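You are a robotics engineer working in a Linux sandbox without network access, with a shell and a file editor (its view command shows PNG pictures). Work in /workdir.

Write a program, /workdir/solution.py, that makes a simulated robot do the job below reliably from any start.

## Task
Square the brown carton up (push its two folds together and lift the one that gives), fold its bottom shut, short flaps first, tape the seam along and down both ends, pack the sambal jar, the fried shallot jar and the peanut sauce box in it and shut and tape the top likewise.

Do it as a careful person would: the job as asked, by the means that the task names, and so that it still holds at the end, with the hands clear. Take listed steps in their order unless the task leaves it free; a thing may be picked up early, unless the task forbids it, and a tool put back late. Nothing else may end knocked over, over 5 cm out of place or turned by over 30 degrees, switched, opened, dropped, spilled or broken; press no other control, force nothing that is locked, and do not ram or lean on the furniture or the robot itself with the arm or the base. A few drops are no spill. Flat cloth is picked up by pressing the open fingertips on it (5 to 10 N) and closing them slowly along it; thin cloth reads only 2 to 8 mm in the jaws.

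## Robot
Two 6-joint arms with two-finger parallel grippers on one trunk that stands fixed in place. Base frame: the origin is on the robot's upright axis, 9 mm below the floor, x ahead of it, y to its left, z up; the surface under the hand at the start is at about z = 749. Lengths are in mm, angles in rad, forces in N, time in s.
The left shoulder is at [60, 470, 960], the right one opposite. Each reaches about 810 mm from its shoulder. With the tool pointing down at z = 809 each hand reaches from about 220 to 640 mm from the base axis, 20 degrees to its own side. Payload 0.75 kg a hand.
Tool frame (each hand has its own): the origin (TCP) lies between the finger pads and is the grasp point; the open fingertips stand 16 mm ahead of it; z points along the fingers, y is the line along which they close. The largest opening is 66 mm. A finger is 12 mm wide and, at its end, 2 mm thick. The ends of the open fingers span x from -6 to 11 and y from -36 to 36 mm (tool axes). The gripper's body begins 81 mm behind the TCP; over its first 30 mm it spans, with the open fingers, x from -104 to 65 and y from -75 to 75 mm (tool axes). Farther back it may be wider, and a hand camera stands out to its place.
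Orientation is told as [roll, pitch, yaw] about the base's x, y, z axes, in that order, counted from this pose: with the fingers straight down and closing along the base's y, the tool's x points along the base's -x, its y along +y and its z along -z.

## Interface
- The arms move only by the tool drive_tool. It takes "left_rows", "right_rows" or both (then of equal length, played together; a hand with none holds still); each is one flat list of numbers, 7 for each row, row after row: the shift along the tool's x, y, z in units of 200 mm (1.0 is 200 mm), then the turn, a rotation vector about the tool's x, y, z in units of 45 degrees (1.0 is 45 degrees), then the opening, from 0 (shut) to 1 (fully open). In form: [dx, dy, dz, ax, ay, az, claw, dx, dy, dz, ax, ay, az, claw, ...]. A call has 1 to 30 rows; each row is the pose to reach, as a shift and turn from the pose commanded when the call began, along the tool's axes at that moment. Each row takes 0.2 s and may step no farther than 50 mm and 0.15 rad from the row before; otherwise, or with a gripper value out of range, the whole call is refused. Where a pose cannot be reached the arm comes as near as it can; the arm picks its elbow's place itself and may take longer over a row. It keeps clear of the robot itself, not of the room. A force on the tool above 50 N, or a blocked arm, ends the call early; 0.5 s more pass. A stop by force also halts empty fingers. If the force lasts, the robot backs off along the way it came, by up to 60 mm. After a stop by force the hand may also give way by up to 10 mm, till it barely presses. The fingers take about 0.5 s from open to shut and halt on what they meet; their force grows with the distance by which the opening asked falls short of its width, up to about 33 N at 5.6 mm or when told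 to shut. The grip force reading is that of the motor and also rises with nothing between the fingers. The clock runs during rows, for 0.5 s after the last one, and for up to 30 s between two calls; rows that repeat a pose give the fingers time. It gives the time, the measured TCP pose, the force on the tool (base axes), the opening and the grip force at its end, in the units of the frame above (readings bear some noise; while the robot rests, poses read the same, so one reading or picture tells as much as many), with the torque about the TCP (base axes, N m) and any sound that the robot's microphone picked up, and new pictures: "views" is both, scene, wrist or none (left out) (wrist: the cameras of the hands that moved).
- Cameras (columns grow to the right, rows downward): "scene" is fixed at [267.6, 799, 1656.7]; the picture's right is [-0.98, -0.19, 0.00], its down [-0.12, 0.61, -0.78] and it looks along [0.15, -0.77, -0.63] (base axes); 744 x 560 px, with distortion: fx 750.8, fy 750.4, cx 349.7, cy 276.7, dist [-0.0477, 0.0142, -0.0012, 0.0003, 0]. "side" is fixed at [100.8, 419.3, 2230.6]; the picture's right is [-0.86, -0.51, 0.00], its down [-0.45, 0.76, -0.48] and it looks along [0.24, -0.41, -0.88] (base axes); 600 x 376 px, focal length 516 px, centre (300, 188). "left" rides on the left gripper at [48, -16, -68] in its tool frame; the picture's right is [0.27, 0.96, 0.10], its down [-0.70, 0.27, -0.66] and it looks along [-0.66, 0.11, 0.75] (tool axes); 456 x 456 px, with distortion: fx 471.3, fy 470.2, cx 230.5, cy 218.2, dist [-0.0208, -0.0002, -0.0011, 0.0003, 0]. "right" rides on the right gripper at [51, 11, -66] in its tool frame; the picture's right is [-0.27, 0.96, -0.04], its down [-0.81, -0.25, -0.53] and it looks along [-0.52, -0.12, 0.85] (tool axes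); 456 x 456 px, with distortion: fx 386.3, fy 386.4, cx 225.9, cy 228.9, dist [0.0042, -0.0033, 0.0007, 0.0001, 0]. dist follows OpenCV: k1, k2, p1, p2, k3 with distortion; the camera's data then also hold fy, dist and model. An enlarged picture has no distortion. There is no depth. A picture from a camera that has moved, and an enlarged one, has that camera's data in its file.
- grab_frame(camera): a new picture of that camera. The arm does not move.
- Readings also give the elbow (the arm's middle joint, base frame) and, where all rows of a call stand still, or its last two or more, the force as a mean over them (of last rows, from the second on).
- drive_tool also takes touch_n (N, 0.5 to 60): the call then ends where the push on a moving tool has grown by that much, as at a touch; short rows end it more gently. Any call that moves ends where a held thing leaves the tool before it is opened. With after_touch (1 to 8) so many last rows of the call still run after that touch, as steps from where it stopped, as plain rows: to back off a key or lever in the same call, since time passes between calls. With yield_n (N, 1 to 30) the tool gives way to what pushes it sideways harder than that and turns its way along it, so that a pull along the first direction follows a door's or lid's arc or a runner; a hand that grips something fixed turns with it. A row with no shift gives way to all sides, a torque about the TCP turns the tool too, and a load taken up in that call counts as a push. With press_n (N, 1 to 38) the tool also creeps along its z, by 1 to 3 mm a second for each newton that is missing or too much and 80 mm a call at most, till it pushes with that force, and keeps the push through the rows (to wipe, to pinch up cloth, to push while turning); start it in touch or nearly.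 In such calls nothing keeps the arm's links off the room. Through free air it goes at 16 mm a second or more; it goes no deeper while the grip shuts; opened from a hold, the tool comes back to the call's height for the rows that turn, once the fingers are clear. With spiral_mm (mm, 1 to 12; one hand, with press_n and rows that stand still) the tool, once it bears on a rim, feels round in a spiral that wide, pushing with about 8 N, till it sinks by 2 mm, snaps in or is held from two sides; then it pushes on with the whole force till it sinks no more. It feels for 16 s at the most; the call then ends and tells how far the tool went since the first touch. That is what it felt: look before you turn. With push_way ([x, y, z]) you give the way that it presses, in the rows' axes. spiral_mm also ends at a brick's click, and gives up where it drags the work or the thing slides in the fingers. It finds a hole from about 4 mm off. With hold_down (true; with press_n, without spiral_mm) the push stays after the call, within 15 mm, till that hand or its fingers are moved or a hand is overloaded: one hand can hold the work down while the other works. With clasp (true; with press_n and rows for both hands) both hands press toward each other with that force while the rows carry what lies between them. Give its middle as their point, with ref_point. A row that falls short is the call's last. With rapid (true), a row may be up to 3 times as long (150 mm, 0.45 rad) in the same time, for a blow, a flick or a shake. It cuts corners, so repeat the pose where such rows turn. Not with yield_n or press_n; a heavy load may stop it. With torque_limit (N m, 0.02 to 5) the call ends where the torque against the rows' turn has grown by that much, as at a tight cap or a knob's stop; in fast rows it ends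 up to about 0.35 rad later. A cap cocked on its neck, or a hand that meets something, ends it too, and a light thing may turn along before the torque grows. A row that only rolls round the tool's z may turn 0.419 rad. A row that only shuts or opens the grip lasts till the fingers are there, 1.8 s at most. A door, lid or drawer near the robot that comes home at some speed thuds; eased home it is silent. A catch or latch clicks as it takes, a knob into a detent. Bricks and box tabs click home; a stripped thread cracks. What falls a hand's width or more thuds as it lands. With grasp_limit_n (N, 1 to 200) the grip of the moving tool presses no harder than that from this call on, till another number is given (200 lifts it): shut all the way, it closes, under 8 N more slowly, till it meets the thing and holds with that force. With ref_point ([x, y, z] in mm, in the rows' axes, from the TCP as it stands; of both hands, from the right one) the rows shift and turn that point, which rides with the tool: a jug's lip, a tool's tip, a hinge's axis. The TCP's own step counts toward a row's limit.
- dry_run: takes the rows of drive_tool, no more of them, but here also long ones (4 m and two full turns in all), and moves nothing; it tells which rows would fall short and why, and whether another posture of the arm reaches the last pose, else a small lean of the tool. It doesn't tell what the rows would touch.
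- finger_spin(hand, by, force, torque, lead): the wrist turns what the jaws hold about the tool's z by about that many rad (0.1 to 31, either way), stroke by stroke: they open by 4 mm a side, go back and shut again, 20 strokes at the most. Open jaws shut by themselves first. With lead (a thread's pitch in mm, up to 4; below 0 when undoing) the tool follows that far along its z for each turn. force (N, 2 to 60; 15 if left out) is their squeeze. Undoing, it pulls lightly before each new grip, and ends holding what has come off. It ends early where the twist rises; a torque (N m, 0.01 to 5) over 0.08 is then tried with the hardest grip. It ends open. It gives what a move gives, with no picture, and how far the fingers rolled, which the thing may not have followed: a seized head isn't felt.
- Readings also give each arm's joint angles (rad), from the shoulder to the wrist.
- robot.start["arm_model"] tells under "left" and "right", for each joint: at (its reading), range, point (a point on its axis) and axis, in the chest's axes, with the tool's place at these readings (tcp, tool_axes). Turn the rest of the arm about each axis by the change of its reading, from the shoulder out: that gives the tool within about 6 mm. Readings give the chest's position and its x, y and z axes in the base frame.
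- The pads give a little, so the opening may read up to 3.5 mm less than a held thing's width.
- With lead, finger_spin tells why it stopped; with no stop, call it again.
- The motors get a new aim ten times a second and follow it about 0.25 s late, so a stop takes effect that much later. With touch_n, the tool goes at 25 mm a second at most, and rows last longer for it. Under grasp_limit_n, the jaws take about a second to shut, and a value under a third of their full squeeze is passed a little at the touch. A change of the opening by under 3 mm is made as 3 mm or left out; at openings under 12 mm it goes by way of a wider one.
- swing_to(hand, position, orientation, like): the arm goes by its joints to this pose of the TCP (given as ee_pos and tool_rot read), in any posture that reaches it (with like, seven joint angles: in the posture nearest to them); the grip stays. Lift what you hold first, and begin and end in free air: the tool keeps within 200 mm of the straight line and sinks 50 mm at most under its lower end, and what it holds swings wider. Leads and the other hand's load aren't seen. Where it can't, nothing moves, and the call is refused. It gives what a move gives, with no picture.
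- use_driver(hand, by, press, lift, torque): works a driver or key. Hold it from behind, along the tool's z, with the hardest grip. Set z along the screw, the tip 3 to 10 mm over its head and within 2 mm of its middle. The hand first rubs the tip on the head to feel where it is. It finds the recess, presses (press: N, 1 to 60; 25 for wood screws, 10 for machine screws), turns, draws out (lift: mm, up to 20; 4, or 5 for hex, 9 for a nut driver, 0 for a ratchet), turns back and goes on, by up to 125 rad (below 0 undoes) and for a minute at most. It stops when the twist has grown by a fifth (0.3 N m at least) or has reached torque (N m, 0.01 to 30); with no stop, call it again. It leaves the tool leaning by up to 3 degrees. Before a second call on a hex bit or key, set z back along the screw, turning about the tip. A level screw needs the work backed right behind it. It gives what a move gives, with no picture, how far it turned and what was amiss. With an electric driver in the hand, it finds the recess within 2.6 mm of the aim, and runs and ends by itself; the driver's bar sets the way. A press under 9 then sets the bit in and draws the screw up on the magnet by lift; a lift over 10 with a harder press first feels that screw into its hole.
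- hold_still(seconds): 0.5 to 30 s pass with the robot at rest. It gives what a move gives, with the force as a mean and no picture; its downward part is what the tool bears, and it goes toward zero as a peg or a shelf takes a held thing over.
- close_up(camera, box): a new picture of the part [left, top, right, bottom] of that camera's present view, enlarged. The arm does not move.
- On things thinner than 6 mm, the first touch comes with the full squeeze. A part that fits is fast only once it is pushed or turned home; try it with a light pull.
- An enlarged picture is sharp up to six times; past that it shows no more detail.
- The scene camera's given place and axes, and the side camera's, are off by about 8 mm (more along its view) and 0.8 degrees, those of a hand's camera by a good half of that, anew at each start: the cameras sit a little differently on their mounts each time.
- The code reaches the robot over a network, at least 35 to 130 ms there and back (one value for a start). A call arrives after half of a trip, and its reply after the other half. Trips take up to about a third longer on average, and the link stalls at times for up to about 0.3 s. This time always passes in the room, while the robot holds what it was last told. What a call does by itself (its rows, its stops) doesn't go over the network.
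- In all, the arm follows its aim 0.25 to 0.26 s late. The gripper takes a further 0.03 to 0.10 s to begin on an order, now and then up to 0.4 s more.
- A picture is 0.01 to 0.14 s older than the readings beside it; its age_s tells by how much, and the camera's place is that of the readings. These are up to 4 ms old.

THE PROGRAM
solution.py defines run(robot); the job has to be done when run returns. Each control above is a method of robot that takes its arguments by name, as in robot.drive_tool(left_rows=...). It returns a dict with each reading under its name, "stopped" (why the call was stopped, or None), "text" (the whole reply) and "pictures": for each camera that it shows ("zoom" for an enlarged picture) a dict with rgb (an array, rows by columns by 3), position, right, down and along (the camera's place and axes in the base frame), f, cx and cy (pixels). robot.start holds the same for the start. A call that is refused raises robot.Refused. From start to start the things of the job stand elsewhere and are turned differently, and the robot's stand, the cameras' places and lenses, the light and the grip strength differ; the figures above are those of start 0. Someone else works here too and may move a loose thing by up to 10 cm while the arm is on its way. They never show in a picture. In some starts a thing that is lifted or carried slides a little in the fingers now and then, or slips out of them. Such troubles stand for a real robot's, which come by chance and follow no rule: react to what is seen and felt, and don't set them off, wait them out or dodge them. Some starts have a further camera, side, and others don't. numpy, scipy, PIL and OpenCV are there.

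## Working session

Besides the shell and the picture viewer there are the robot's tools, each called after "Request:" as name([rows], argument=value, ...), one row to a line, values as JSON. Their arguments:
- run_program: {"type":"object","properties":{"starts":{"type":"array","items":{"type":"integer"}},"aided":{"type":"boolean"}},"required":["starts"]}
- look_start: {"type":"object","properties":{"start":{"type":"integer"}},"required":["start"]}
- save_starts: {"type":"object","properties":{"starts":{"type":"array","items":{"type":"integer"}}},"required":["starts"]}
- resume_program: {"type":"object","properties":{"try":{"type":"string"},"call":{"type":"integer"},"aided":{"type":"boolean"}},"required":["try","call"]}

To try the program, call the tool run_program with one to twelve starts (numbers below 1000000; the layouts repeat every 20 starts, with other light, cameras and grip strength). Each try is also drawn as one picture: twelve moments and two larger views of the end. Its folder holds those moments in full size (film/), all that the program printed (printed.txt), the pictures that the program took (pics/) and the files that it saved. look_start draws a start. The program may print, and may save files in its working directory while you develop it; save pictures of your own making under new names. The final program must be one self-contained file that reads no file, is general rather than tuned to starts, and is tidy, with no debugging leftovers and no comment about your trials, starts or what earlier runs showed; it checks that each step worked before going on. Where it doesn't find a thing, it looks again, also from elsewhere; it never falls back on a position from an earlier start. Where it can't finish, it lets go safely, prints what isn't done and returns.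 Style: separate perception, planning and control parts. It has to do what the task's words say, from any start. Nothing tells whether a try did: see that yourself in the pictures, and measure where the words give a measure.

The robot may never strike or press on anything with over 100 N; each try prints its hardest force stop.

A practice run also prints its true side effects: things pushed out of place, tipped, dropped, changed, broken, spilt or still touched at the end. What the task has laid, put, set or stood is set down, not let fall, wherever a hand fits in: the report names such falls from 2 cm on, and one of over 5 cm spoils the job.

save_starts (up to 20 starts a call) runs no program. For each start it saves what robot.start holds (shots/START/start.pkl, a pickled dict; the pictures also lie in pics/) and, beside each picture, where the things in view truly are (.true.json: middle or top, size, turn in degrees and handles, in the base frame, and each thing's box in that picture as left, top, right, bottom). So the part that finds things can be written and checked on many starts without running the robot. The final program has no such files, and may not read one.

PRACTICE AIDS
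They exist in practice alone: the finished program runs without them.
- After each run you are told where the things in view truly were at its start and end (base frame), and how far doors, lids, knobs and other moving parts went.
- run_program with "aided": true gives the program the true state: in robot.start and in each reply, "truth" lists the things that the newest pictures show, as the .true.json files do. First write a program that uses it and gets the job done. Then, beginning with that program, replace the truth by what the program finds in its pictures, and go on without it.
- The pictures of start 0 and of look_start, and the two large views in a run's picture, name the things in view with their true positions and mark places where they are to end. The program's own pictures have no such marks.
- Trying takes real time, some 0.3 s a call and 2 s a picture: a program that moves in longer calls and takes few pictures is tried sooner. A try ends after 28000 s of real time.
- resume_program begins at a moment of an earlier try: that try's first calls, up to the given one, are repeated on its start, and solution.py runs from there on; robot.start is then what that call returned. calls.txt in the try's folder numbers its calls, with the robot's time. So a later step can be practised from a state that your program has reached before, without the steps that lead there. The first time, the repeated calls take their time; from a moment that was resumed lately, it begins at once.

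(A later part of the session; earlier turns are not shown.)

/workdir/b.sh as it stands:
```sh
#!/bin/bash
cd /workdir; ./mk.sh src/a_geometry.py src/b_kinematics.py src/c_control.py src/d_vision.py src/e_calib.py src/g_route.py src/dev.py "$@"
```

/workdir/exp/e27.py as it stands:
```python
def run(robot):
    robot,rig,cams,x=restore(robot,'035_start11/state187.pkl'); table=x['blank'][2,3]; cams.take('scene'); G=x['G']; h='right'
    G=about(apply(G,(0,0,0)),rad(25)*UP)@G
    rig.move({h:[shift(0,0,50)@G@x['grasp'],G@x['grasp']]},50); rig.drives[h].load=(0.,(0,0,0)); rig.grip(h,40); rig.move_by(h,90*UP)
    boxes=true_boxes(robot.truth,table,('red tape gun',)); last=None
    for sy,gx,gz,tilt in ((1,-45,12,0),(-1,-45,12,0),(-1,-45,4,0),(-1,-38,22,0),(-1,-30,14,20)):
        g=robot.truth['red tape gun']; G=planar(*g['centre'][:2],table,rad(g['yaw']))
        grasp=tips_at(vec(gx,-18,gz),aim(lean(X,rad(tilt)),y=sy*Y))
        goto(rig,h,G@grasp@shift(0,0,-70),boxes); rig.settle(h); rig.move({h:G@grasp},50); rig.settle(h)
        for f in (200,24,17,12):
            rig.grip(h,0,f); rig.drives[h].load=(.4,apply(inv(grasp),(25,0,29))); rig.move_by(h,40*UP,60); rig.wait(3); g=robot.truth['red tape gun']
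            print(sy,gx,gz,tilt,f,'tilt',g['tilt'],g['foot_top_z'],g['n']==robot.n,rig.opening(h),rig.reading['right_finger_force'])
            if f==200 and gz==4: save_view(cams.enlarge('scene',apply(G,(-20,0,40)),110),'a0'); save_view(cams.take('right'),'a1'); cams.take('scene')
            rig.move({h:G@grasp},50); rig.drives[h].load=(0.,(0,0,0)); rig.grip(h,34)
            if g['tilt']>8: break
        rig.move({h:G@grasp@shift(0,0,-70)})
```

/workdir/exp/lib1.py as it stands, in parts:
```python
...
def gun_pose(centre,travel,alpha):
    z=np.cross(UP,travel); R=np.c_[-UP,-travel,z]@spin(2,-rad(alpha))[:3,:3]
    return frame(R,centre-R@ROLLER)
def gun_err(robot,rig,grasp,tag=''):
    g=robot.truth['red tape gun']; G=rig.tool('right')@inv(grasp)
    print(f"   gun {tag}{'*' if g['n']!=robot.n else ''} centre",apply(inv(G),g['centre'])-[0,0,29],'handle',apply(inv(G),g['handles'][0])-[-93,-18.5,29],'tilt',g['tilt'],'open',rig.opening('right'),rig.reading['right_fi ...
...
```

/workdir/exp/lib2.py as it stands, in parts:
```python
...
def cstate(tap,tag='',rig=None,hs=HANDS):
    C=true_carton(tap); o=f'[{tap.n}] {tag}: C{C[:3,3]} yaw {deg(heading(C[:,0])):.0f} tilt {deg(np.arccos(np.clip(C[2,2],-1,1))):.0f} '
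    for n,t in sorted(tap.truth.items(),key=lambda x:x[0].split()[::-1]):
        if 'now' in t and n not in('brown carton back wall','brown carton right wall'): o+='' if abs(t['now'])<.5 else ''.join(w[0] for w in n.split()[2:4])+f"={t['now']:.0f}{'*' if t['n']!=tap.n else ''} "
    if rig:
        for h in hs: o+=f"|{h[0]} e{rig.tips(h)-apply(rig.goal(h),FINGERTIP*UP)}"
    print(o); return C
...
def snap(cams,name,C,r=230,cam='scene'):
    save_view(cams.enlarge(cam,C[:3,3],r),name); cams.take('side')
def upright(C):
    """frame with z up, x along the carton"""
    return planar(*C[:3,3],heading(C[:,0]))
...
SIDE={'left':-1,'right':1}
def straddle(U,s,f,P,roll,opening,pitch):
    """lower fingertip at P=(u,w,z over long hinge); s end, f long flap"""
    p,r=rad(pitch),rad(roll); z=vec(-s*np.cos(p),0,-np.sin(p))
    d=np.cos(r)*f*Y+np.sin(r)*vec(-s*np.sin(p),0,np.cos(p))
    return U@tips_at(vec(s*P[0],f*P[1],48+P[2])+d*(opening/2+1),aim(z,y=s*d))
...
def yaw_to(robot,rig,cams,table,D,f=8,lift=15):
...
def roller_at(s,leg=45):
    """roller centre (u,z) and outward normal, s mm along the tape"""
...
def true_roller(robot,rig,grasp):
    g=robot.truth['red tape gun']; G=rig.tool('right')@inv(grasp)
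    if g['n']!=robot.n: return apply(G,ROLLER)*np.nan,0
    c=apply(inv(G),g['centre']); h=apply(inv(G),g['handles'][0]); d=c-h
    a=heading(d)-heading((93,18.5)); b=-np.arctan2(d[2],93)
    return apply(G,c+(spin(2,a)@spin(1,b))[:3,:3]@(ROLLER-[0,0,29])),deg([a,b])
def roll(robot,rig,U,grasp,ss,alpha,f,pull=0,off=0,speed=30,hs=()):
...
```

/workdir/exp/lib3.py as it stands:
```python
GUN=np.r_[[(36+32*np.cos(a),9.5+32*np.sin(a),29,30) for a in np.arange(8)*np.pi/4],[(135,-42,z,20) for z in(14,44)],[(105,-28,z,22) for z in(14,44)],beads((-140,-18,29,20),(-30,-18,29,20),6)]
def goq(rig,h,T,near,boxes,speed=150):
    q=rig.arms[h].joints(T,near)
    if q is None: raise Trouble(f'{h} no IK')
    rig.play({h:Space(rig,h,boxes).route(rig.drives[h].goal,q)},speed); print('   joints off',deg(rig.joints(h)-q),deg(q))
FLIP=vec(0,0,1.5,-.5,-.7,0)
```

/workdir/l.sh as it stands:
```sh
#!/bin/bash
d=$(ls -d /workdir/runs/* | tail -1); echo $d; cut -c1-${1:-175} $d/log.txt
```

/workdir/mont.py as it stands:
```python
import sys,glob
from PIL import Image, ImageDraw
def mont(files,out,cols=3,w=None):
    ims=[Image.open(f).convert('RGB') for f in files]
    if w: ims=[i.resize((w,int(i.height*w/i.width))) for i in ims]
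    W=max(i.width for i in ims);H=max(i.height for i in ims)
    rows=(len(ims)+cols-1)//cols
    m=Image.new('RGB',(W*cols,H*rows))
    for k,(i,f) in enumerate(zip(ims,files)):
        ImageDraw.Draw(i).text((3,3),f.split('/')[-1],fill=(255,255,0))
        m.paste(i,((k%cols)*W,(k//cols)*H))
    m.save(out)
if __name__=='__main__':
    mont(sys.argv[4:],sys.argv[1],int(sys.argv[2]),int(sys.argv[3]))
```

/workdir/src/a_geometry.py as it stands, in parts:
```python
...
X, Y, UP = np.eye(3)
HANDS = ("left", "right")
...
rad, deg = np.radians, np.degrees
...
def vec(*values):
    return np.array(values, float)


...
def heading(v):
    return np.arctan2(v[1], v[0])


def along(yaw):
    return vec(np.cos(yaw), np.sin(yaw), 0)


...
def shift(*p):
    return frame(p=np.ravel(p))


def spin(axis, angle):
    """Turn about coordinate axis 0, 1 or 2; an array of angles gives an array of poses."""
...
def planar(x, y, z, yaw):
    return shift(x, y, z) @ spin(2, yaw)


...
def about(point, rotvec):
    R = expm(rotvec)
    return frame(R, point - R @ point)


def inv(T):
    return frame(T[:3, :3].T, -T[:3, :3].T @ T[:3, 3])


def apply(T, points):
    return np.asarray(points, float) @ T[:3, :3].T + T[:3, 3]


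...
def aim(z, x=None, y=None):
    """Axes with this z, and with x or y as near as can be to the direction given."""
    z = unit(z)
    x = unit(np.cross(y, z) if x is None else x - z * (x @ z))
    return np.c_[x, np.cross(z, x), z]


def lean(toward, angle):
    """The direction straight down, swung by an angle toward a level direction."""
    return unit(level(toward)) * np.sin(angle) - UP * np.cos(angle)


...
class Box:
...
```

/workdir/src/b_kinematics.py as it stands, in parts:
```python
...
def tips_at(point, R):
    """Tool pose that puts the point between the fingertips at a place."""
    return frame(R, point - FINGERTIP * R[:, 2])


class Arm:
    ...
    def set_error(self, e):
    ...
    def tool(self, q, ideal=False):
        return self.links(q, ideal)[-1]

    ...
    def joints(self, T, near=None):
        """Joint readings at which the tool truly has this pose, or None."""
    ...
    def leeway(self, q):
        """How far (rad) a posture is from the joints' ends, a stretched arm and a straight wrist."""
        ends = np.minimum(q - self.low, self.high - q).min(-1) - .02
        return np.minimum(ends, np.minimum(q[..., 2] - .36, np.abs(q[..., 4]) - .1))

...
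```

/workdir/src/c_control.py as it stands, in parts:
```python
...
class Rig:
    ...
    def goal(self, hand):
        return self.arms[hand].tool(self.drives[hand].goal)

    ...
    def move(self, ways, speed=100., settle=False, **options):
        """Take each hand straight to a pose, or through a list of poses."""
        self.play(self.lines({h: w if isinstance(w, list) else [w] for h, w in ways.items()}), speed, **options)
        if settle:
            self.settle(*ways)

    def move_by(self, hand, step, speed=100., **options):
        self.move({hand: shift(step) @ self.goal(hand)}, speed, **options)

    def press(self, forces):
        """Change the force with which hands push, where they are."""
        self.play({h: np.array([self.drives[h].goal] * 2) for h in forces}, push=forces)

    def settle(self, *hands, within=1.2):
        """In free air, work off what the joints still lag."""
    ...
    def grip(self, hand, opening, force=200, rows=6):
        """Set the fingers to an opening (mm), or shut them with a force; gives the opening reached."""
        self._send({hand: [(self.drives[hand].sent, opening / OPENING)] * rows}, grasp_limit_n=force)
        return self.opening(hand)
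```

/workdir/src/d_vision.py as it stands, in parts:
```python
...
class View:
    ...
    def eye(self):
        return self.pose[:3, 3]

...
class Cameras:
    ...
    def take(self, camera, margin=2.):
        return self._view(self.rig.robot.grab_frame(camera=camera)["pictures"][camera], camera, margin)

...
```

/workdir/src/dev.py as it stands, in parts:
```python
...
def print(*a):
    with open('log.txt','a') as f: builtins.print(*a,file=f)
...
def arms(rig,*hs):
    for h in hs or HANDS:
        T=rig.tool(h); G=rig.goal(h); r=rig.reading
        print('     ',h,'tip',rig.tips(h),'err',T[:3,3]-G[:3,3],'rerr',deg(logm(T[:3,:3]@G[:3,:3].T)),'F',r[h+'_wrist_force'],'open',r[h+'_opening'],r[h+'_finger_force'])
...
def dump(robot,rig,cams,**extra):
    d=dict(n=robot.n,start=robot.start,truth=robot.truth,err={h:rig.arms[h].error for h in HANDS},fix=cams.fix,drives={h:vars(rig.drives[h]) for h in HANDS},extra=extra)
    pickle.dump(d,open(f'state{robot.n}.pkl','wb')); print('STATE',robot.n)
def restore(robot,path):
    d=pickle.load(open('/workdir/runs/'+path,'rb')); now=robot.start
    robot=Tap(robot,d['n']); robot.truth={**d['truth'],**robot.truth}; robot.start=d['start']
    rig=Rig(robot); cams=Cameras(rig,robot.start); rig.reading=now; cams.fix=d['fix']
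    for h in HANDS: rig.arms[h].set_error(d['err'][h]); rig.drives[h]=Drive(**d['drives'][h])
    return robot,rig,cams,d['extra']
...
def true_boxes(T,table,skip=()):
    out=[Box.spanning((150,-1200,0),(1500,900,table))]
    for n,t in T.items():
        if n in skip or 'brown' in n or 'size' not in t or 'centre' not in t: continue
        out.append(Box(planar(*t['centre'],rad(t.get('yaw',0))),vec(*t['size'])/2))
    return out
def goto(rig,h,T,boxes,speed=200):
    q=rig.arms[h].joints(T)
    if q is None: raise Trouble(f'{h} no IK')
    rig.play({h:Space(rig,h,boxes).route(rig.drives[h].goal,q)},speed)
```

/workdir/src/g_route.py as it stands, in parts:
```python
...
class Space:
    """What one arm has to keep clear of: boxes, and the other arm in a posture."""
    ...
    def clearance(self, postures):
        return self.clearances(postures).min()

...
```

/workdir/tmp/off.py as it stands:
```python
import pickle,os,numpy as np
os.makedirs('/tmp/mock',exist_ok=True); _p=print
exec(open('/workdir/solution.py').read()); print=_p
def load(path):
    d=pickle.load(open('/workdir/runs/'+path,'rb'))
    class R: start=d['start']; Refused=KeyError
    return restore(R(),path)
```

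```bash
cd /workdir && sed -i 's/rad(25)\*UP/rad(-25)*UP/' exp/e27.py && ./b.sh exp/lib1.py exp/lib2.py exp/lib3.py exp/e27.py; python3 tmp/mock.py; python3 - <<'E'
exec(open('/workdir/tmp/off.py').read())
robot,rig,cams,x=load('035_start11/state187.pkl'); print(x['G'],deg(heading(x['G'][:,0])))
E
```

```text
MOCK FAIL Trouble('right no IK') [(1, -45, 12, 0, 12, 'tilt', 0, [843.0, 903.0], True, np.float64(0.0), 0.0)]
[(1210, 'goto(rig,h,G@grasp@shift(0,0,-70),boxes); rig.settle(h); rig.move({h:G@grasp},50); rig.settle(h)'), (1069, "if q is None: raise Trouble(f'{h} no IK')")]
[[   1.     0.     0.   522. ]
 [  -0.     1.     0.  -502. ]
 [   0.     0.     1.   747.5]
 [   0.     0.     0.     1. ]] -2.0
```

Request:
resume_program(try="035_start11", call=187, aided=true)

```text
start 11: the program ran to its end; ended at 647 s after 104 calls; force stops 0; side effects: none; picture: runs/039_start11/film.png
truly, at the start (base frame, mm): brown carton middle [401.0, -71.0, 749.0], turned -68.0 degrees; sambal jar middle [391.0, 219.0, 785.0], turned -80.0 degrees; brown carton inside top [362.0, -87.0, 821.0], turned -68.0 degrees; fried shallot jar middle [372.0, 146.0, 785.0], turned -81.0 degrees; peanut sauce box middle [507.0, 186.0, 768.0], turned 49.0 degrees; brown carton left bottom flap middle [316.0, -73.0, 756.0], turned to 0.0 degrees (shut 90.0, open 0.0); brown carton front bottom flap middle [324.0, -102.0, 749.0], turned to 0.0 degrees (shut 90.0, open 0.0); brown carton left top flap middle [464.0, -13.0, 756.0], turned to 0.0 degrees (shut 90.0, open 0.0); brown carton left wall middle [390.0, -43.0, 756.0], turned to 2.0 degrees (shut 90.0, open 0.0); brown carton back bottom flap middle [376.0, -232.0, 758.0], turned to 0.0 degrees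 (shut 90.0, open 0.0); brown carton front top flap middle [479.0, -40.0, 749.0], turned to 0.0 degrees (shut 90.0, open 0.0); brown carton back wall middle [453.0, -201.0, 758.0], turned to 178.0 degrees (shut 90.0, open 0.0); brown carton back top flap middle [531.0, -170.0, 758.0], turned to 0.0 degrees (shut 90.0, open 0.0)
truly, at the end (base frame, mm): brown carton middle [359.0, -67.0, 867.0], turned -45.0 degrees; sambal jar middle [386.0, 420.0, 785.0], turned -80.0 degrees; fried shallot jar middle [310.0, 422.0, 785.0], turned -81.0 degrees; peanut sauce box middle [470.0, 403.0, 768.0], turned 0.0 degrees; red tape gun middle [526.0, -508.0, 777.0], turned -27.0 degrees; brown carton back bottom flap middle [441.0, 15.0, 937.0], turned to 52.0 degrees (shut 90.0, open 0.0); brown carton left bottom flap middle [363.0, 31.0, 913.0], turned to 86.9 degrees (shut 90.0, open 0.0); brown carton back wall middle [461.0, 35.0, 867.0], turned to 90.1 degrees (shut 90.0, open 0.0); brown carton front bottom flap middle [379.0, -47.0, 937.0], turned to 52.0 degrees (shut 90.0, open 0.0); brown carton left wall middle [338.0, 56.0, 867.0], turned to 89.9 degrees (shut 90.0, open 0.0); brown carton right bottom flap middle [457.0, -63.0, 913.0], turned to 86.9 degrees (shut 90.0, open 0.0); brown carton back top flap middle [460.0, 34.0, 783.0], turned to 1.4 degrees (shut 90.0, open 0.0); brown carton right wall middle [482.0, -88.0, 867.0], turned to 89.9 degrees (shut 90.0, open 0.0); brown carton left top flap middle [338.0, 56.0, 787.0], turned to -0.0 degrees (shut 90.0, open 0.0); brown carton front top flap middle [359.0, -67.0, 783.0], turned to -0.4 degrees (shut 90.0, open 0.0)
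truly, parts that move: brown carton left bottom flap turns from 90 (shut) to 0 (open) degrees: 0 at the start, 0 to 86.9 on the way, 86.9 at the end; brown carton front bottom flap turns from 90 (shut) to 0 (open) degrees: 0 at the start, 0 to 52 on the way, 52 at the end; brown carton left top flap turns from 90 (shut) to 0 (open) degrees: 0 at the start, 0 to 0 on the way, -0 at the end; brown carton left wall turns from 90 (shut) to 0 (open) degrees: 2 at the start, 2 to 89.9 on the way, 89.9 at the end; brown carton back bottom flap turns from 90 (shut) to 0 (open) degrees: 0 at the start, 0 to 52 on the way, 52 at the end; brown carton front top flap turns from 90 (shut) to 0 (open) degrees: 0 at the start, -0.4 to 0 on the way, -0.4 at the end; brown carton back wall turns from 90 (shut) to 0 (open) degrees: 178 at the start, 90.1 to 178 on the way, 90.1 at the end; brown carton back top flap turns from 90 (shut) to 0 (open) degrees: 0 at the start, 0 to 1.4 on the way, 1.4 at the end
```

```bash
cd /workdir && ./l.sh; d=$(ls -d runs/* | tail -1); python3 mont.py tmp/m.png 3 520 $d/a0.png $d/a1.png runs/038_start11/leaflet.png
```

```text
/workdir/runs/039_start11
1 -45 12 0 200 tilt 1 [784.0, 846.0] True 21.6 24.1
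1 -45 12 0 24 tilt 1 [785.0, 846.0] True 21.8 24.1
1 -45 12 0 17 tilt 12 [746.0, 865.0] True 21.8 14.1
-1 -45 12 0 200 tilt 7 [762.0, 856.0] True 21.8 24.2
-1 -45 12 0 24 tilt 9 [754.0, 861.0] True 21.8 23.6
-1 -45 4 0 200 tilt 12 [746.0, 865.0] True 21.8 23.8
-1 -38 22 0 200 tilt 1 [783.0, 845.0] True 21.8 24.5
-1 -38 22 0 24 tilt 0 [784.0, 845.0] True 21.8 24.0
-1 -38 22 0 17 tilt 12 [746.0, 867.0] True 21.8 14.5
-1 -30 14 20 200 tilt 0 [784.0, 845.0] True 21.8 24.1
-1 -30 14 20 24 tilt 0 [786.0, 845.0] True 21.8 24.6
-1 -30 14 20 17 tilt 13 [746.0, 874.0] True 21.8 14.5
```

View /workdir/tmp/m.png

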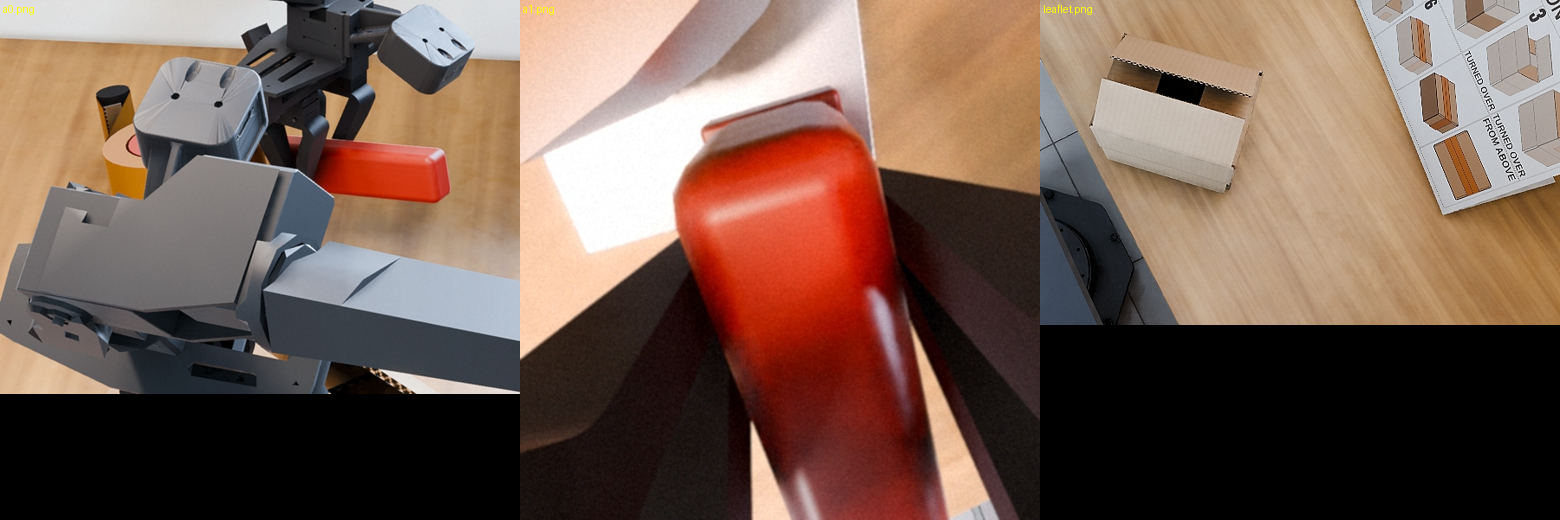

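```bash
cd /workdir
cat > tmp/s1.py <<'E'
exec(open('/workdir/tmp/off.py').read())
robot,rig,cams,x=load('035_start11/state187.pkl'); table=x['blank'][2,3]
for h in HANDS: print(deg(rig.arms[h].error[:6])); rig.arms[h].set_error(0*rig.arms[h].error)
grasp=tips_at(vec(-38,-18,22),aim(-UP,y=Y))
held=np.c_[apply(inv(grasp),GUN[:,:3]),GUN[:,3]]; rig.drives['right'].held=held
R,L=rig.arms['right'],rig.arms['left']
def chain(A,P,near=None):
    q=A.joints(P[0],near); Q=[]
    for T in P:
        if q is None: return None
        q=A.joints(T,q); Q.append(q)
    return None if q is None else np.array(Q)
def tape(U):
    P=[]
    for s,al in ((0,-4),(45,-4),(64,-5),(110,-15),(160,-30),(220,-45),(271,-52),(290,-52),(335,-52),(335,-28)):
        c,n=roller_at(s); P.append(gun_pose(apply(U,c),-U[:3,0],al)@grasp)
    return chain(R,P)
def strad(U,h,f,p): return chain(rig.arms[h],[straddle(U,SIDE[h],f,*k,p) for k in(((130,28,40),12,66),((74,28,-4),12,66),((74,28,-4),43,66),((74,28,-4),78,42))])
if __name__=='__main__':
 for psi in(-58,-63,-68,-73):
  for c in((420,-30),(420,-60),(420,-90)):
    o=''
    for hz in(119,51.6):
        U=planar(*c,table+hz,rad(psi)); Q=tape(U)
        if Q is None: o+=' no tape'; continue
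        best=(-99,)
        S=[Space(rig,'left',[],other=q,opening=0) for q in Q[3:]]
        for uu,hd,pt,ro in itertools.product((-70,-40,-10),(-20,-30,-40,-50,-60),(25,35,45),(0,90,180,270)):
            T=U@tips_at(vec(uu,58,51.6),aim(lean(along(rad(hd)),rad(90-pt)),x=-UP))@spin(2,rad(ro)); q=L.joints(T)
            if q is None: continue
            cl=min(s.clearance(q) for s in S)+15
            sc=min(cl,100*L.leeway(q))
            if sc>best[0]: best=(round(sc),round(cl),uu,hd,pt,ro,round(L.leeway(q),2).item())
        o+=f' | q3 {deg(Q[:,3].min()):.0f} q2 {deg(Q[:,2].min()):.0f} steady {best}'
    print(psi,c,o)
 for hz in (119,51.6):
  U=planar(420,-60,table+hz,rad(-65)); print(deg(tape(U))[[0,1,8]])
  for h in HANDS:
    for f in(1,-1):
        Q=strad(U,h,f,32); print(h,f,None if Q is None else deg(Q[[0,1,3],2:]).round().ravel())
E
time python3 tmp/s1.py
```

```text
[ 0.4 -0.  -0.2 -1.4  0.7  0.9]
[-0.3  0.3  0.3  1.2 -0.8 -2.7]
-58 (420, -30)  | q3 -167 q2 64 steady (29, 29, -70, -60, 35, 270, 0.49) | q3 -170 q2 68 steady (29, 29, -70, -60, 35, 270, 0.39)
-58 (420, -60)  no tape no tape
-58 (420, -90)  no tape no tape
-63 (420, -30)  | q3 -155 q2 52 steady (26, 26, -70, -40, 25, 270, 0.58) | q3 -159 q2 56 steady (29, 29, -70, -50, 25, 90, 0.35)
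-63 (420, -60)  | q3 -161 q2 66 steady (29, 29, -70, -60, 25, 270, 0.29) | q3 -165 q2 69 steady (29, 29, -70, -50, 25, 90, 0.31)
-63 (420, -90)  | q3 -168 q2 77 steady (29, 29, -70, -50, 25, 270, 0.37) | q3 -170 q2 79 steady (28, 28, -70, -50, 35, 270, 0.3)
-68 (420, -30)  | q3 -144 q2 34 steady (11, 11, -70, -30, 25, 270, 0.6) | q3 -149 q2 40 steady (15, 15, -70, -40, 35, 270, 0.43)
-68 (420, -60)  | q3 -149 q2 54 steady (19, 19, -70, -40, 25, 0, 0.46) | q3 -154 q2 57 steady (20, 20, -70, -40, 25, 0, 0.34)
-68 (420, -90)  | q3 -156 q2 67 steady (27, 27, -70, -50, 25, 0, 0.27) | q3 -160 q2 70 steady (26, 26, -70, -40, 25, 270, 0.29)
-73 (420, -30)  no tape no tape
-73 (420, -60)  | q3 -138 q2 37 steady (11, 11, -70, -30, 25, 270, 0.49) | q3 -144 q2 42 steady (10, 10, -70, -30, 25, 270, 0.36)
-73 (420, -90)  | q3 -144 q2 56 steady (16, 16, -70, -40, 25, 0, 0.31) | q3 -149 q2 59 steady (11, 11, -70, -30, 25, 270, 0.31)
[[  41.3    3.8  128.2 -156.5   44.5  -21.3]
 [  41.3   -1.8  124.6 -151.7   36.2  -27.5]
 [  82.5   47.7   63.7 -103.    60.  -117.1]]
left 1 [114. -88.  23. -65. 104. -98.  20. -57. 104. -97.  16.   6.]
left -1 [ 122. -126.    8.  118.  112. -147.   10.  139.  108. -118.   10.   46.]
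right 1 [45. 57. 95. 68. 53. 58. 86. 64. 66. 59. 83. -5.]
right -1 [  92.   56.   85. -106.   97.   61.   76. -110.   88.   60.   78.  -38.]
[[  41.3   14.7  131.1 -160.6   57.3  -14.8]
 [  41.3    7.1  129.5 -158.1   48.8  -18.8]
 [  82.5   54.4   64.5 -107.1   62.  -108.8]]
left 1 [ 117. -115.   25.  -36.  105. -122.   23.  -31.  106. -126.   20.   37.]
left -1 [ 125. -160.   18.  153.  113. -164.   20.  156.  110. -150.   18.   79.]
right 1 [ 51.  57.  89.  60.  55.  59.  81.  58.  68.  60.  78. -13.]
right -1 [  95.   58.   80. -115.   98.   63.   71. -118.   90.   62.   73.  -47.]
real	0m8.761s
user	0m8.820s
sys	0m0.065s
```

```bash
cd /workdir && cat >> exp/lib3.py <<'E'
GRASP=tips_at(vec(-38,-18,22),aim(-UP,y=Y))
def rolled(G,a): return G@shift(0,0,2)@about(vec(36,63,0),-rad(a)*X)
def pick_gun(robot,rig,cams,G,boxes):
    h='right'; rig.grip(h,42); goto(rig,h,shift(0,0,70)@G@GRASP,boxes); rig.settle(h); rig.move({h:G@GRASP},50); rig.grip(h,0,200)
    rig.drives[h].load=(.4,apply(inv(GRASP),(25,0,29))); rig.drives[h].held=np.c_[apply(inv(GRASP),GUN[:,:3]),GUN[:,3]]
    rig.move({h:[rolled(G,a)@GRASP for a in(0,20,40,60)]},80); cams.take('scene'); gun_err(robot,rig,GRASP,'rolled')
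    up=shift(0,0,170)@rolled(G,90)@GRASP
    rig.move({h:[shift(0,0,60)@rolled(G,80)@GRASP,up@spin(2,rad(-60))]},100); gun_err(robot,rig,GRASP,'up'); print(deg(rig.joints(h)),(rig.tool(h)@inv(GRASP))[:3,0])
E
cat > exp/e26.py <<'E'
def run(robot):
    robot,rig,cams,x=restore(robot,'035_start11/state187.pkl'); table=x['blank'][2,3]; cams.take('side'); G=x['G']; h='right'
    rig.move({h:G@x['grasp']},50); rig.drives[h].load=(0.,(0,0,0)); rig.grip(h,45); rig.move_by(h,90*UP)
    yaw_to(robot,rig,cams,table,planar(420,-60,table+119,rad(-65)))
    C=cstate(robot,'start'); U=upright(C); u=U[:3,0]; w=U[:3,1]; dump(robot,rig,cams,**x)
    boxes=true_boxes(robot.truth,table,('red tape gun',))+[Box(C,vec(104,74,100))]
    grasp=x['grasp']=GRASP
    pick_gun(robot,rig,cams,G,boxes); cams.take('side')
    L=lambda uu,z: U@tips_at(vec(uu,0,51.6+z),aim(lean(X,rad(30)),x=-X))
    rig.grip('left',66); goto(rig,'left',L(-55,55),boxes); rig.settle('left')
    rig.move({'left':L(-55,2)},40,push={'left':-14*UP}); C=cstate(robot,'held',rig,['left']); U=x['U']=upright(C)
    c,n=roller_at(0); goq(rig,'right',gun_pose(apply(U,c+25*n),-u,-4)@grasp,None,boxes); rig.settle('right'); dump(robot,rig,cams,**x)
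    R=lambda *a,**k: roll(robot,rig,U,grasp,*a,**k)
    R([0],-4,0); R([0],-4,3); R([25],-4,3,1); R([48],-4,3,1); R([55],-4,4,1); R([60,66],-4,5,1); R([110],-5,8); R([160],-10,8)
    snap(cams,'a0',shift(40*UP)@U,150); dump(robot,rig,cams,**x)
    rig.move({'left':shift(70*UP-40*u)@rig.goal('left')},40,push={'left':0*u}); cstate(robot,'left up')
    rig.move_by('left',vec(40,300,80)); snap(cams,'a1',shift(40*UP)@U,150); cstate(robot,'left away'); print([k for k in robot.truth if 'brown' not in k])
    dump(robot,rig,cams,**x)
E
./b.sh exp/lib1.py exp/lib2.py exp/lib3.py exp/e26.py; python3 tmp/mock.py; python3 - <<'E'
exec(open('/workdir/tmp/off.py').read())
print((rolled(np.eye(4),90)@GRASP@spin(2,rad(-60))@inv(GRASP))[:3,:3])
E
```

```text
MOCK FAIL Trouble('the right arm finds no free way') []
[(1213, 'yaw_to(robot,rig,cams,table,planar(420,-60,table+119,rad(-65)))'), (1164, 'rig.grip(h,50); goto(rig,h,pose(h,U,35),boxes)')]
[[ 0.5 -0.9  0. ]
 [ 0.   0.   1. ]
 [-0.9 -0.5  0. ]]
```

```bash
cd /workdir && sed -i "s/^    yaw_to(robot,rig,cams,table,planar(420,-60/    robot.truth.pop('red tape gun'); yaw_to(robot,rig,cams,table,planar(420,-60/" exp/e26.py && sed -i "s/g=robot.truth\['red tape gun'\]; G=rig.tool/g=robot.truth.get('red tape gun',dict(n=0,centre=(0,0,0),handles=[(0,0,0)],tilt=0)); G=rig.tool/" exp/lib1.py exp/lib2.py && ./b.sh exp/lib1.py exp/lib2.py exp/lib3.py exp/e26.py; python3 tmp/mock.py
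```

```text
MOCK FAIL Trouble('a way of the right hand is out of its reach') [('        want', array([101.4,   0. ,  63.6]), 'true', array([ 517.5, -175.9,  
[(1223, 'R([0],-4,0); R([0],-4,3); R([25],-4,3,1); R([48],-4,3,1); R([55],-4,4,1); R([60,66],-4,5,1); R([110],-5,8); R('), (1222, 'R=lambda *a,**k: roll(robot,rig,U,grasp,*a,**k)')]
```

Request:
resume_program(try="035_start11", call=187, aided=true)

```text
start 11: the program ran to its end; ended at 532 s after 48 calls; force stops 0; side effects: tape gun is still touched; picture: runs/040_start11/film.png
truly, at the start (base frame, mm): brown carton middle [401.0, -71.0, 749.0], turned -68.0 degrees; sambal jar middle [391.0, 219.0, 785.0], turned -80.0 degrees; brown carton inside top [362.0, -87.0, 821.0], turned -68.0 degrees; fried shallot jar middle [372.0, 146.0, 785.0], turned -81.0 degrees; peanut sauce box middle [507.0, 186.0, 768.0], turned 49.0 degrees; brown carton left bottom flap middle [316.0, -73.0, 756.0], turned to 0.0 degrees (shut 90.0, open 0.0); brown carton front bottom flap middle [324.0, -102.0, 749.0], turned to 0.0 degrees (shut 90.0, open 0.0); brown carton left top flap middle [464.0, -13.0, 756.0], turned to 0.0 degrees (shut 90.0, open 0.0); brown carton left wall middle [390.0, -43.0, 756.0], turned to 2.0 degrees (shut 90.0, open 0.0); brown carton back bottom flap middle [376.0, -232.0, 758.0], turned to 0.0 degrees (shut 90.0, open 0.0); brown carton front top flap middle [479.0, -40.0, 749.0], turned to 0.0 degrees (shut 90.0, open 0.0); brown carton back wall middle [453.0, -201.0, 758.0], turned to 178.0 degrees (shut 90.0, open 0.0); brown carton back top flap middle [531.0, -170.0, 758.0], turned to 0.0 degrees (shut 90.0, open 0.0)
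truly, at the end (base frame, mm): brown carton middle [352.0, -83.0, 867.0], turned -66.0 degrees; sambal jar middle [386.0, 420.0, 785.0], turned -80.0 degrees; fried shallot jar middle [310.0, 422.0, 785.0], turned -81.0 degrees; peanut sauce box middle [470.0, 403.0, 768.0], turned 0.0 degrees; red tape gun middle [434.0, -83.0, 1076.0], turned -66.0 degrees; brown carton front bottom flap middle [385.0, -69.0, 915.0], turned to 90.3 degrees (shut 90.0, open 0.0); brown carton back bottom flap middle [451.0, -40.0, 915.0], turned to 90.3 degrees (shut 90.0, open 0.0); brown carton right bottom flap middle [445.0, -115.0, 911.0], turned to 90.0 degrees (shut 90.0, open 0.0); brown carton left bottom flap middle [391.0, 6.0, 911.0], turned to 90.0 degrees (shut 90.0, open 0.0); brown carton back wall middle [484.0, -25.0, 867.0], turned to 90.1 degrees (shut 90.0, open 0.0); brown carton right wall middle [459.0, -147.0, 867.0], turned to 89.9 degrees (shut 90.0, open 0.0); brown carton left wall middle [377.0, 39.0, 867.0], turned to 89.9 degrees (shut 90.0, open 0.0); brown carton front top flap middle [353.0, -83.0, 783.0], turned to 0.6 degrees (shut 90.0, open 0.0); brown carton back top flap middle [483.0, -25.0, 783.0], turned to 0.7 degrees (shut 90.0, open 0.0); brown carton right top flap middle [459.0, -147.0, 787.0], turned to 0.0 degrees (shut 90.0, open 0.0); brown carton left top flap middle [377.0, 39.0, 787.0], turned to -0.0 degrees (shut 90.0, open 0.0)
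truly, parts that move: brown carton left bottom flap turns from 90 (shut) to 0 (open) degrees: 0 at the start, 0 to 90 on the way, 90 at the end; brown carton front bottom flap turns from 90 (shut) to 0 (open) degrees: 0 at the start, 0 to 90.3 on the way, 90.3 at the end; brown carton left top flap turns from 90 (shut) to 0 (open) degrees: 0 at the start, 0 to 0 on the way, -0 at the end; brown carton left wall turns from 90 (shut) to 0 (open) degrees: 2 at the start, 2 to 89.9 on the way, 89.9 at the end; brown carton back bottom flap turns from 90 (shut) to 0 (open) degrees: 0 at the start, 0 to 90.3 on the way, 90.3 at the end; brown carton front top flap turns from 90 (shut) to 0 (open) degrees: 0 at the start, -0.4 to 0.6 on the way, 0.6 at the end; brown carton back wall turns from 90 (shut) to 0 (open) degrees: 178 at the start, 90.1 to 178 on the way, 90.1 at the end; brown carton back top flap turns from 90 (shut) to 0 (open) degrees: 0 at the start, 0 to 1.4 on the way, 0.7 at the end
```

```bash
cd /workdir && ./l.sh; d=$(ls -d runs/* | tail -1); python3 mont.py tmp/m.png 2 640 $d/a0.png $d/a1.png
```

```text
/workdir/runs/040_start11
[200] yaw: C[407.4 -13.  880.1] yaw -45 tilt 180 bb=52 fb=52 lb=87 rb=87 bt=1 lw=90 |l e[-3.3 -0.9 -2.2]|r e[-0.3  2.7 -0.5]
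[201] yaw: C[413.4 -34.  880.3] yaw -56 tilt 180 bb=52 fb=52 lb=87 rb=87 bt=1 lw=90 |l e[ 0.1  2.  -2. ]|r e[-1.5  2.4 -0.4]
[202] yaw: C[419.  -56.5 880.1] yaw -66 tilt 180 bb=52 fb=52 lb=87 rb=87 bt=1 lw=90 |l e[ 0.5  1.6 -2.4]|r e[-0.9  2.1 -0.7]
[205] off: C[420.  -56.8 866.7] yaw -66 tilt 180 bb=52 fb=52 lb=87 rb=87 bt=1 lw=90 |l e[-0.6  0.9  0.1]|r e[ 0.6 -0.4  0.3]
[205] start: C[420.  -56.8 866.7] yaw -66 tilt 180 bb=52 fb=52 lb=87 rb=87 bt=1 lw=90 
STATE 205
   gun rolled centre [-1.5 -0.3  0.2] handle [-1.3  0.4  0.4] tilt 60 open 21.8 24.0 M [0.28, 0.34, 0.11]
   gun up centre [-1.7 -0.7  0.1] handle [-1.7  0.7  1.2] tilt 90 open 21.8 24.1 M [0.31, 0.01, 0.12]
[ 32.2  43.3  74.1 -73.3 120.4 -24.7] [ 0.5 -0.  -0.9]
[216] held: C[419.9 -57.  866.7] yaw -66 tilt 180 bb=90 fb=90 lb=90 rb=90 bt=1 lw=90 |l e[-2.2  0.9 -0.4]
   joints off [ 0.1 -0.   0.3  0.3  0.2  0.1] [  38.5    3.2  129.  -160.2   45.1  -16.4]
STATE 221
[222] s0 a-4: C[419.9 -57.  866.7] yaw -66 tilt 180 bb=90 fb=90 lb=90 rb=90 bt=1 lw=90 
        want [115.6   0.    6.6] true [116.    2.4   8.9] rigid [117.7   0.4   7.5] twist [-0.2  0.7] 
[223] s0 a-4: C[419.9 -57.  866.7] yaw -66 tilt 180 bb=90 fb=90 lb=90 rb=90 bt=1 lw=90 
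        want [115.6   0.    6.6] true [115.2   4.4   8.4] rigid [114.4   0.8   8. ] twist [0.6 1.1] rip
[224] s25 a-4: C[419.9 -57.  866.7] yaw -66 tilt 180 bb=90 fb=90 lb=90 rb=90 bt=1 lw=90 
        want [115.6   0.   31.6] true [113.9   3.7  32.4] rigid [110.9   0.7  31.9] twist [1.2 0.9] rip
[225] s48 a-4: C[419.9 -57.  866.7] yaw -66 tilt 180 bb=90 fb=90 lb=90 rb=90 bt=1 lw=90 
        want [115.2   0.   54.6] true [105.1   3.5  58.6] rigid [100.3   0.2  58.2] twist [1.8 1.1] rip
[226] s55 a-4: C[419.9 -57.  866.7] yaw -66 tilt 180 bb=90 fb=90 lb=90 rb=90 bt=1 lw=90 
        want [111.7   0.   60.5] true [86.3 -1.6 62.2] rigid [87.8 -5.2 61.4] twist [-0.2  1.2] 
[227] s66 a-4: C[419.9 -57.  866.7] yaw -66 tilt 180 bb=90 fb=90 lb=90 rb=90 bt=1 lw=90 
        want [101.4   0.   63.6] true [91.8 -2.1 62. ] rigid [92.7 -3.9 61. ] twist [0.  0.7] 
[228] s110 a-5: C[419.9 -57.  866.7] yaw -66 tilt 180 bb=90 fb=90 lb=90 rb=90 bt=1 lw=90 
        want [57.4  0.  63.6] true [58.4  1.  61.9] rigid [60.8  1.  61.1] twist [-0.3 -0.1] rip
  !! 229 ['heard: rip, rip']
[229] s160 a-10: C[419.9 -57.  866.7] yaw -66 tilt 180 bb=90 fb=90 lb=90 rb=90 bt=1 lw=90 
        want [ 7.4  0.  63.6] true [ 7.   4.2 61.5] rigid [10.   2.  61.3] twist [-0.5  0.7] rip
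STATE 231
[232] left up: C[418.  -54.  866.7] yaw -66 tilt 180 bb=90 fb=90 lb=90 rb=90 bt=1 ft=1 lw=90 
[235] left away: C[418.  -54.  866.7] yaw -66 tilt 180 bb=90 fb=90 lb=90 rb=90 bt=1 ft=1 lw=90 
['sambal jar', 'fried shallot jar', 'peanut sauce box', 'checked tea towel', 'carton leaflet', 'red tape gun']
STATE 235
```

View /workdir/tmp/m.png

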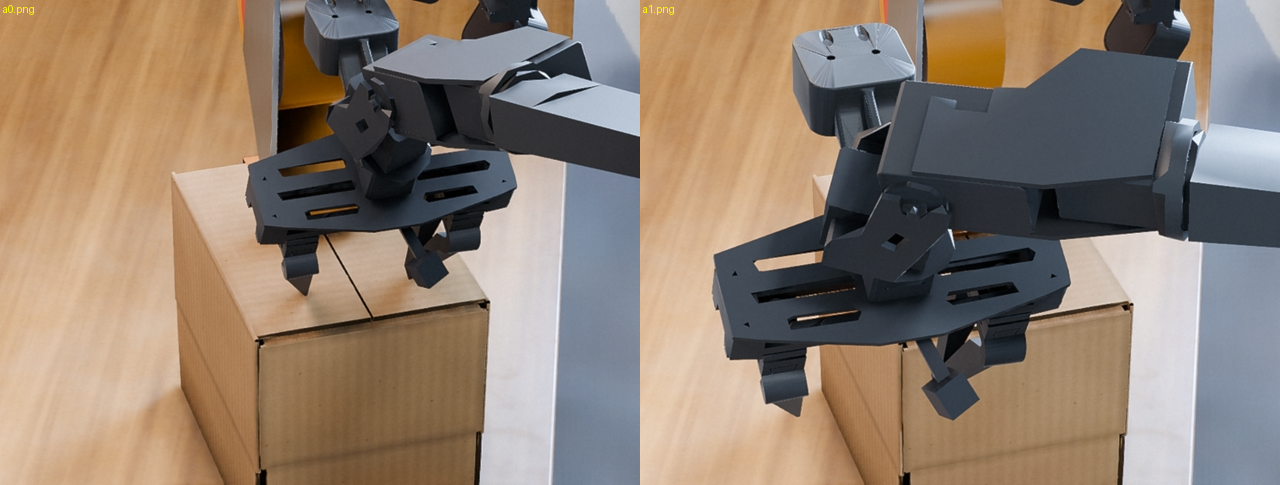

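```bash
cd /workdir
cat >> exp/lib3.py <<'E'
def steady_pose(U,uu=-70,z=0,w=58): return U@tips_at(vec(uu,w,51.6+z),aim(lean(along(rad(-50)),rad(60)),x=-UP))@spin(2,rad(270))
E
cat > exp/e28.py <<'E'
def run(robot):
    robot,rig,cams,x=restore(robot,'040_start11/state235.pkl'); table=x['blank'][2,3]; cams.take('side'); grasp=x['grasp']
    C=cstate(robot,'start'); U=x['U']=upright(C); u=U[:3,0]; w=U[:3,1]
    boxes=true_boxes(robot.truth,table,('red tape gun',))+[Box(C,vec(104,74,52))]
    R=lambda *a,**k: roll(robot,rig,U,grasp,*a,**k)
    rig.grip('left',0); goto(rig,'left',steady_pose(U,z=35,w=75),boxes); rig.settle('left'); rig.move({'left':[steady_pose(U,z=15),steady_pose(U,z=2)]},40); rig.press({'left':-12*UP}); cstate(robot,'steady',rig)
    snap(cams,'a0',shift(40*UP)@U,130,'side')
    R([190,220],[-30,-45],8); R([265],-55,8);  dump(robot,rig,cams,**x)
    R([272],-55,4); R([281],-55,3); R([290],-55,3); R([310],-55,3); R([335],-55,3); snap(cams,'a1',shift(-80*u+30*UP)@U,130); dump(robot,rig,cams,**x)
    for a in(-45,-40,-35,-30,-25,-20): R([335],a,4); print(rig.reading.get('heard'))
    snap(cams,'a2',shift(-80*u+30*UP)@U,130); dump(robot,rig,cams,**x)
    R([335],-30,0,off=15); R([335],-30,0,off=45); print(rig.reading.get('heard')); snap(cams,'a3',shift(-80*u+30*UP)@U,130); print([k for k in robot.truth if 'brown' not in k]); dump(robot,rig,cams,**x)
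E
./b.sh exp/lib1.py exp/lib2.py exp/lib3.py exp/e28.py; python3 tmp/mock.py
```

```text
mock ok
```

Request:
resume_program(try="040_start11", call=235, aided=true)

```text
start 11: the program ran to its end; ended at 580 s after 30 calls; force stops 0; side effects: carton back bottom is still touched; tape gun is still touched; picture: runs/041_start11/film.png
truly, at the start (base frame, mm): brown carton middle [401.0, -71.0, 749.0], turned -68.0 degrees; sambal jar middle [391.0, 219.0, 785.0], turned -80.0 degrees; brown carton inside top [362.0, -87.0, 821.0], turned -68.0 degrees; fried shallot jar middle [372.0, 146.0, 785.0], turned -81.0 degrees; peanut sauce box middle [507.0, 186.0, 768.0], turned 49.0 degrees; brown carton left bottom flap middle [316.0, -73.0, 756.0], turned to 0.0 degrees (shut 90.0, open 0.0); brown carton front bottom flap middle [324.0, -102.0, 749.0], turned to 0.0 degrees (shut 90.0, open 0.0); brown carton left top flap middle [464.0, -13.0, 756.0], turned to 0.0 degrees (shut 90.0, open 0.0); brown carton left wall middle [390.0, -43.0, 756.0], turned to 2.0 degrees (shut 90.0, open 0.0); brown carton back bottom flap middle [376.0, -232.0, 758.0], turned to 0.0 degrees (shut 90.0, open 0.0); brown carton front top flap middle [479.0, -40.0, 749.0], turned to 0.0 degrees (shut 90.0, open 0.0); brown carton back wall middle [453.0, -201.0, 758.0], turned to 178.0 degrees (shut 90.0, open 0.0); brown carton back top flap middle [531.0, -170.0, 758.0], turned to 0.0 degrees (shut 90.0, open 0.0)
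truly, at the end (base frame, mm): brown carton middle [352.0, -83.0, 867.0], turned -66.0 degrees; sambal jar middle [386.0, 420.0, 785.0], turned -80.0 degrees; brown carton inside top [418.0, -54.0, 909.0], turned -66.0 degrees; fried shallot jar middle [310.0, 422.0, 785.0], turned -81.0 degrees; peanut sauce box middle [470.0, 403.0, 768.0], turned 0.0 degrees; red tape gun middle [352.0, 110.0, 1055.0], turned -63.0 degrees; brown carton left bottom flap middle [391.0, 6.0, 911.0], turned to 90.0 degrees (shut 90.0, open 0.0); brown carton back bottom flap middle [451.0, -40.0, 914.0], turned to 90.3 degrees (shut 90.0, open 0.0); brown carton left wall middle [377.0, 39.0, 867.0], turned to 89.8 degrees (shut 90.0, open 0.0); brown carton back wall middle [483.0, -25.0, 867.0], turned to 90.2 degrees (shut 90.0, open 0.0); brown carton front bottom flap middle [385.0, -69.0, 915.0], turned to 90.3 degrees (shut 90.0, open 0.0); brown carton left top flap middle [377.0, 39.0, 787.0], turned to -0.0 degrees (shut 90.0, open 0.0); brown carton right bottom flap middle [445.0, -115.0, 911.0], turned to 90.0 degrees (shut 90.0, open 0.0); brown carton back top flap middle [483.0, -25.0, 783.0], turned to 0.5 degrees (shut 90.0, open 0.0); brown carton right wall middle [459.0, -147.0, 867.0], turned to 89.8 degrees (shut 90.0, open 0.0); brown carton front top flap middle [352.0, -83.0, 783.0], turned to 0.7 degrees (shut 90.0, open 0.0)
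truly, parts that move: brown carton left bottom flap turns from 90 (shut) to 0 (open) degrees: 0 at the start, 0 to 90 on the way, 90 at the end; brown carton front bottom flap turns from 90 (shut) to 0 (open) degrees: 0 at the start, 0 to 90.3 on the way, 90.3 at the end; brown carton left top flap turns from 90 (shut) to 0 (open) degrees: 0 at the start, 0 to 0 on the way, -0 at the end; brown carton left wall turns from 90 (shut) to 0 (open) degrees: 2 at the start, 2 to 89.9 on the way, 89.8 at the end; brown carton back bottom flap turns from 90 (shut) to 0 (open) degrees: 0 at the start, 0 to 90.3 on the way, 90.3 at the end; brown carton front top flap turns from 90 (shut) to 0 (open) degrees: 0 at the start, -0.4 to 0.7 on the way, 0.7 at the end; brown carton back wall turns from 90 (shut) to 0 (open) degrees: 178 at the start, 90.1 to 178 on the way, 90.2 at the end; brown carton back top flap turns from 90 (shut) to 0 (open) degrees: 0 at the start, 0 to 1.4 on the way, 0.5 at the end
```

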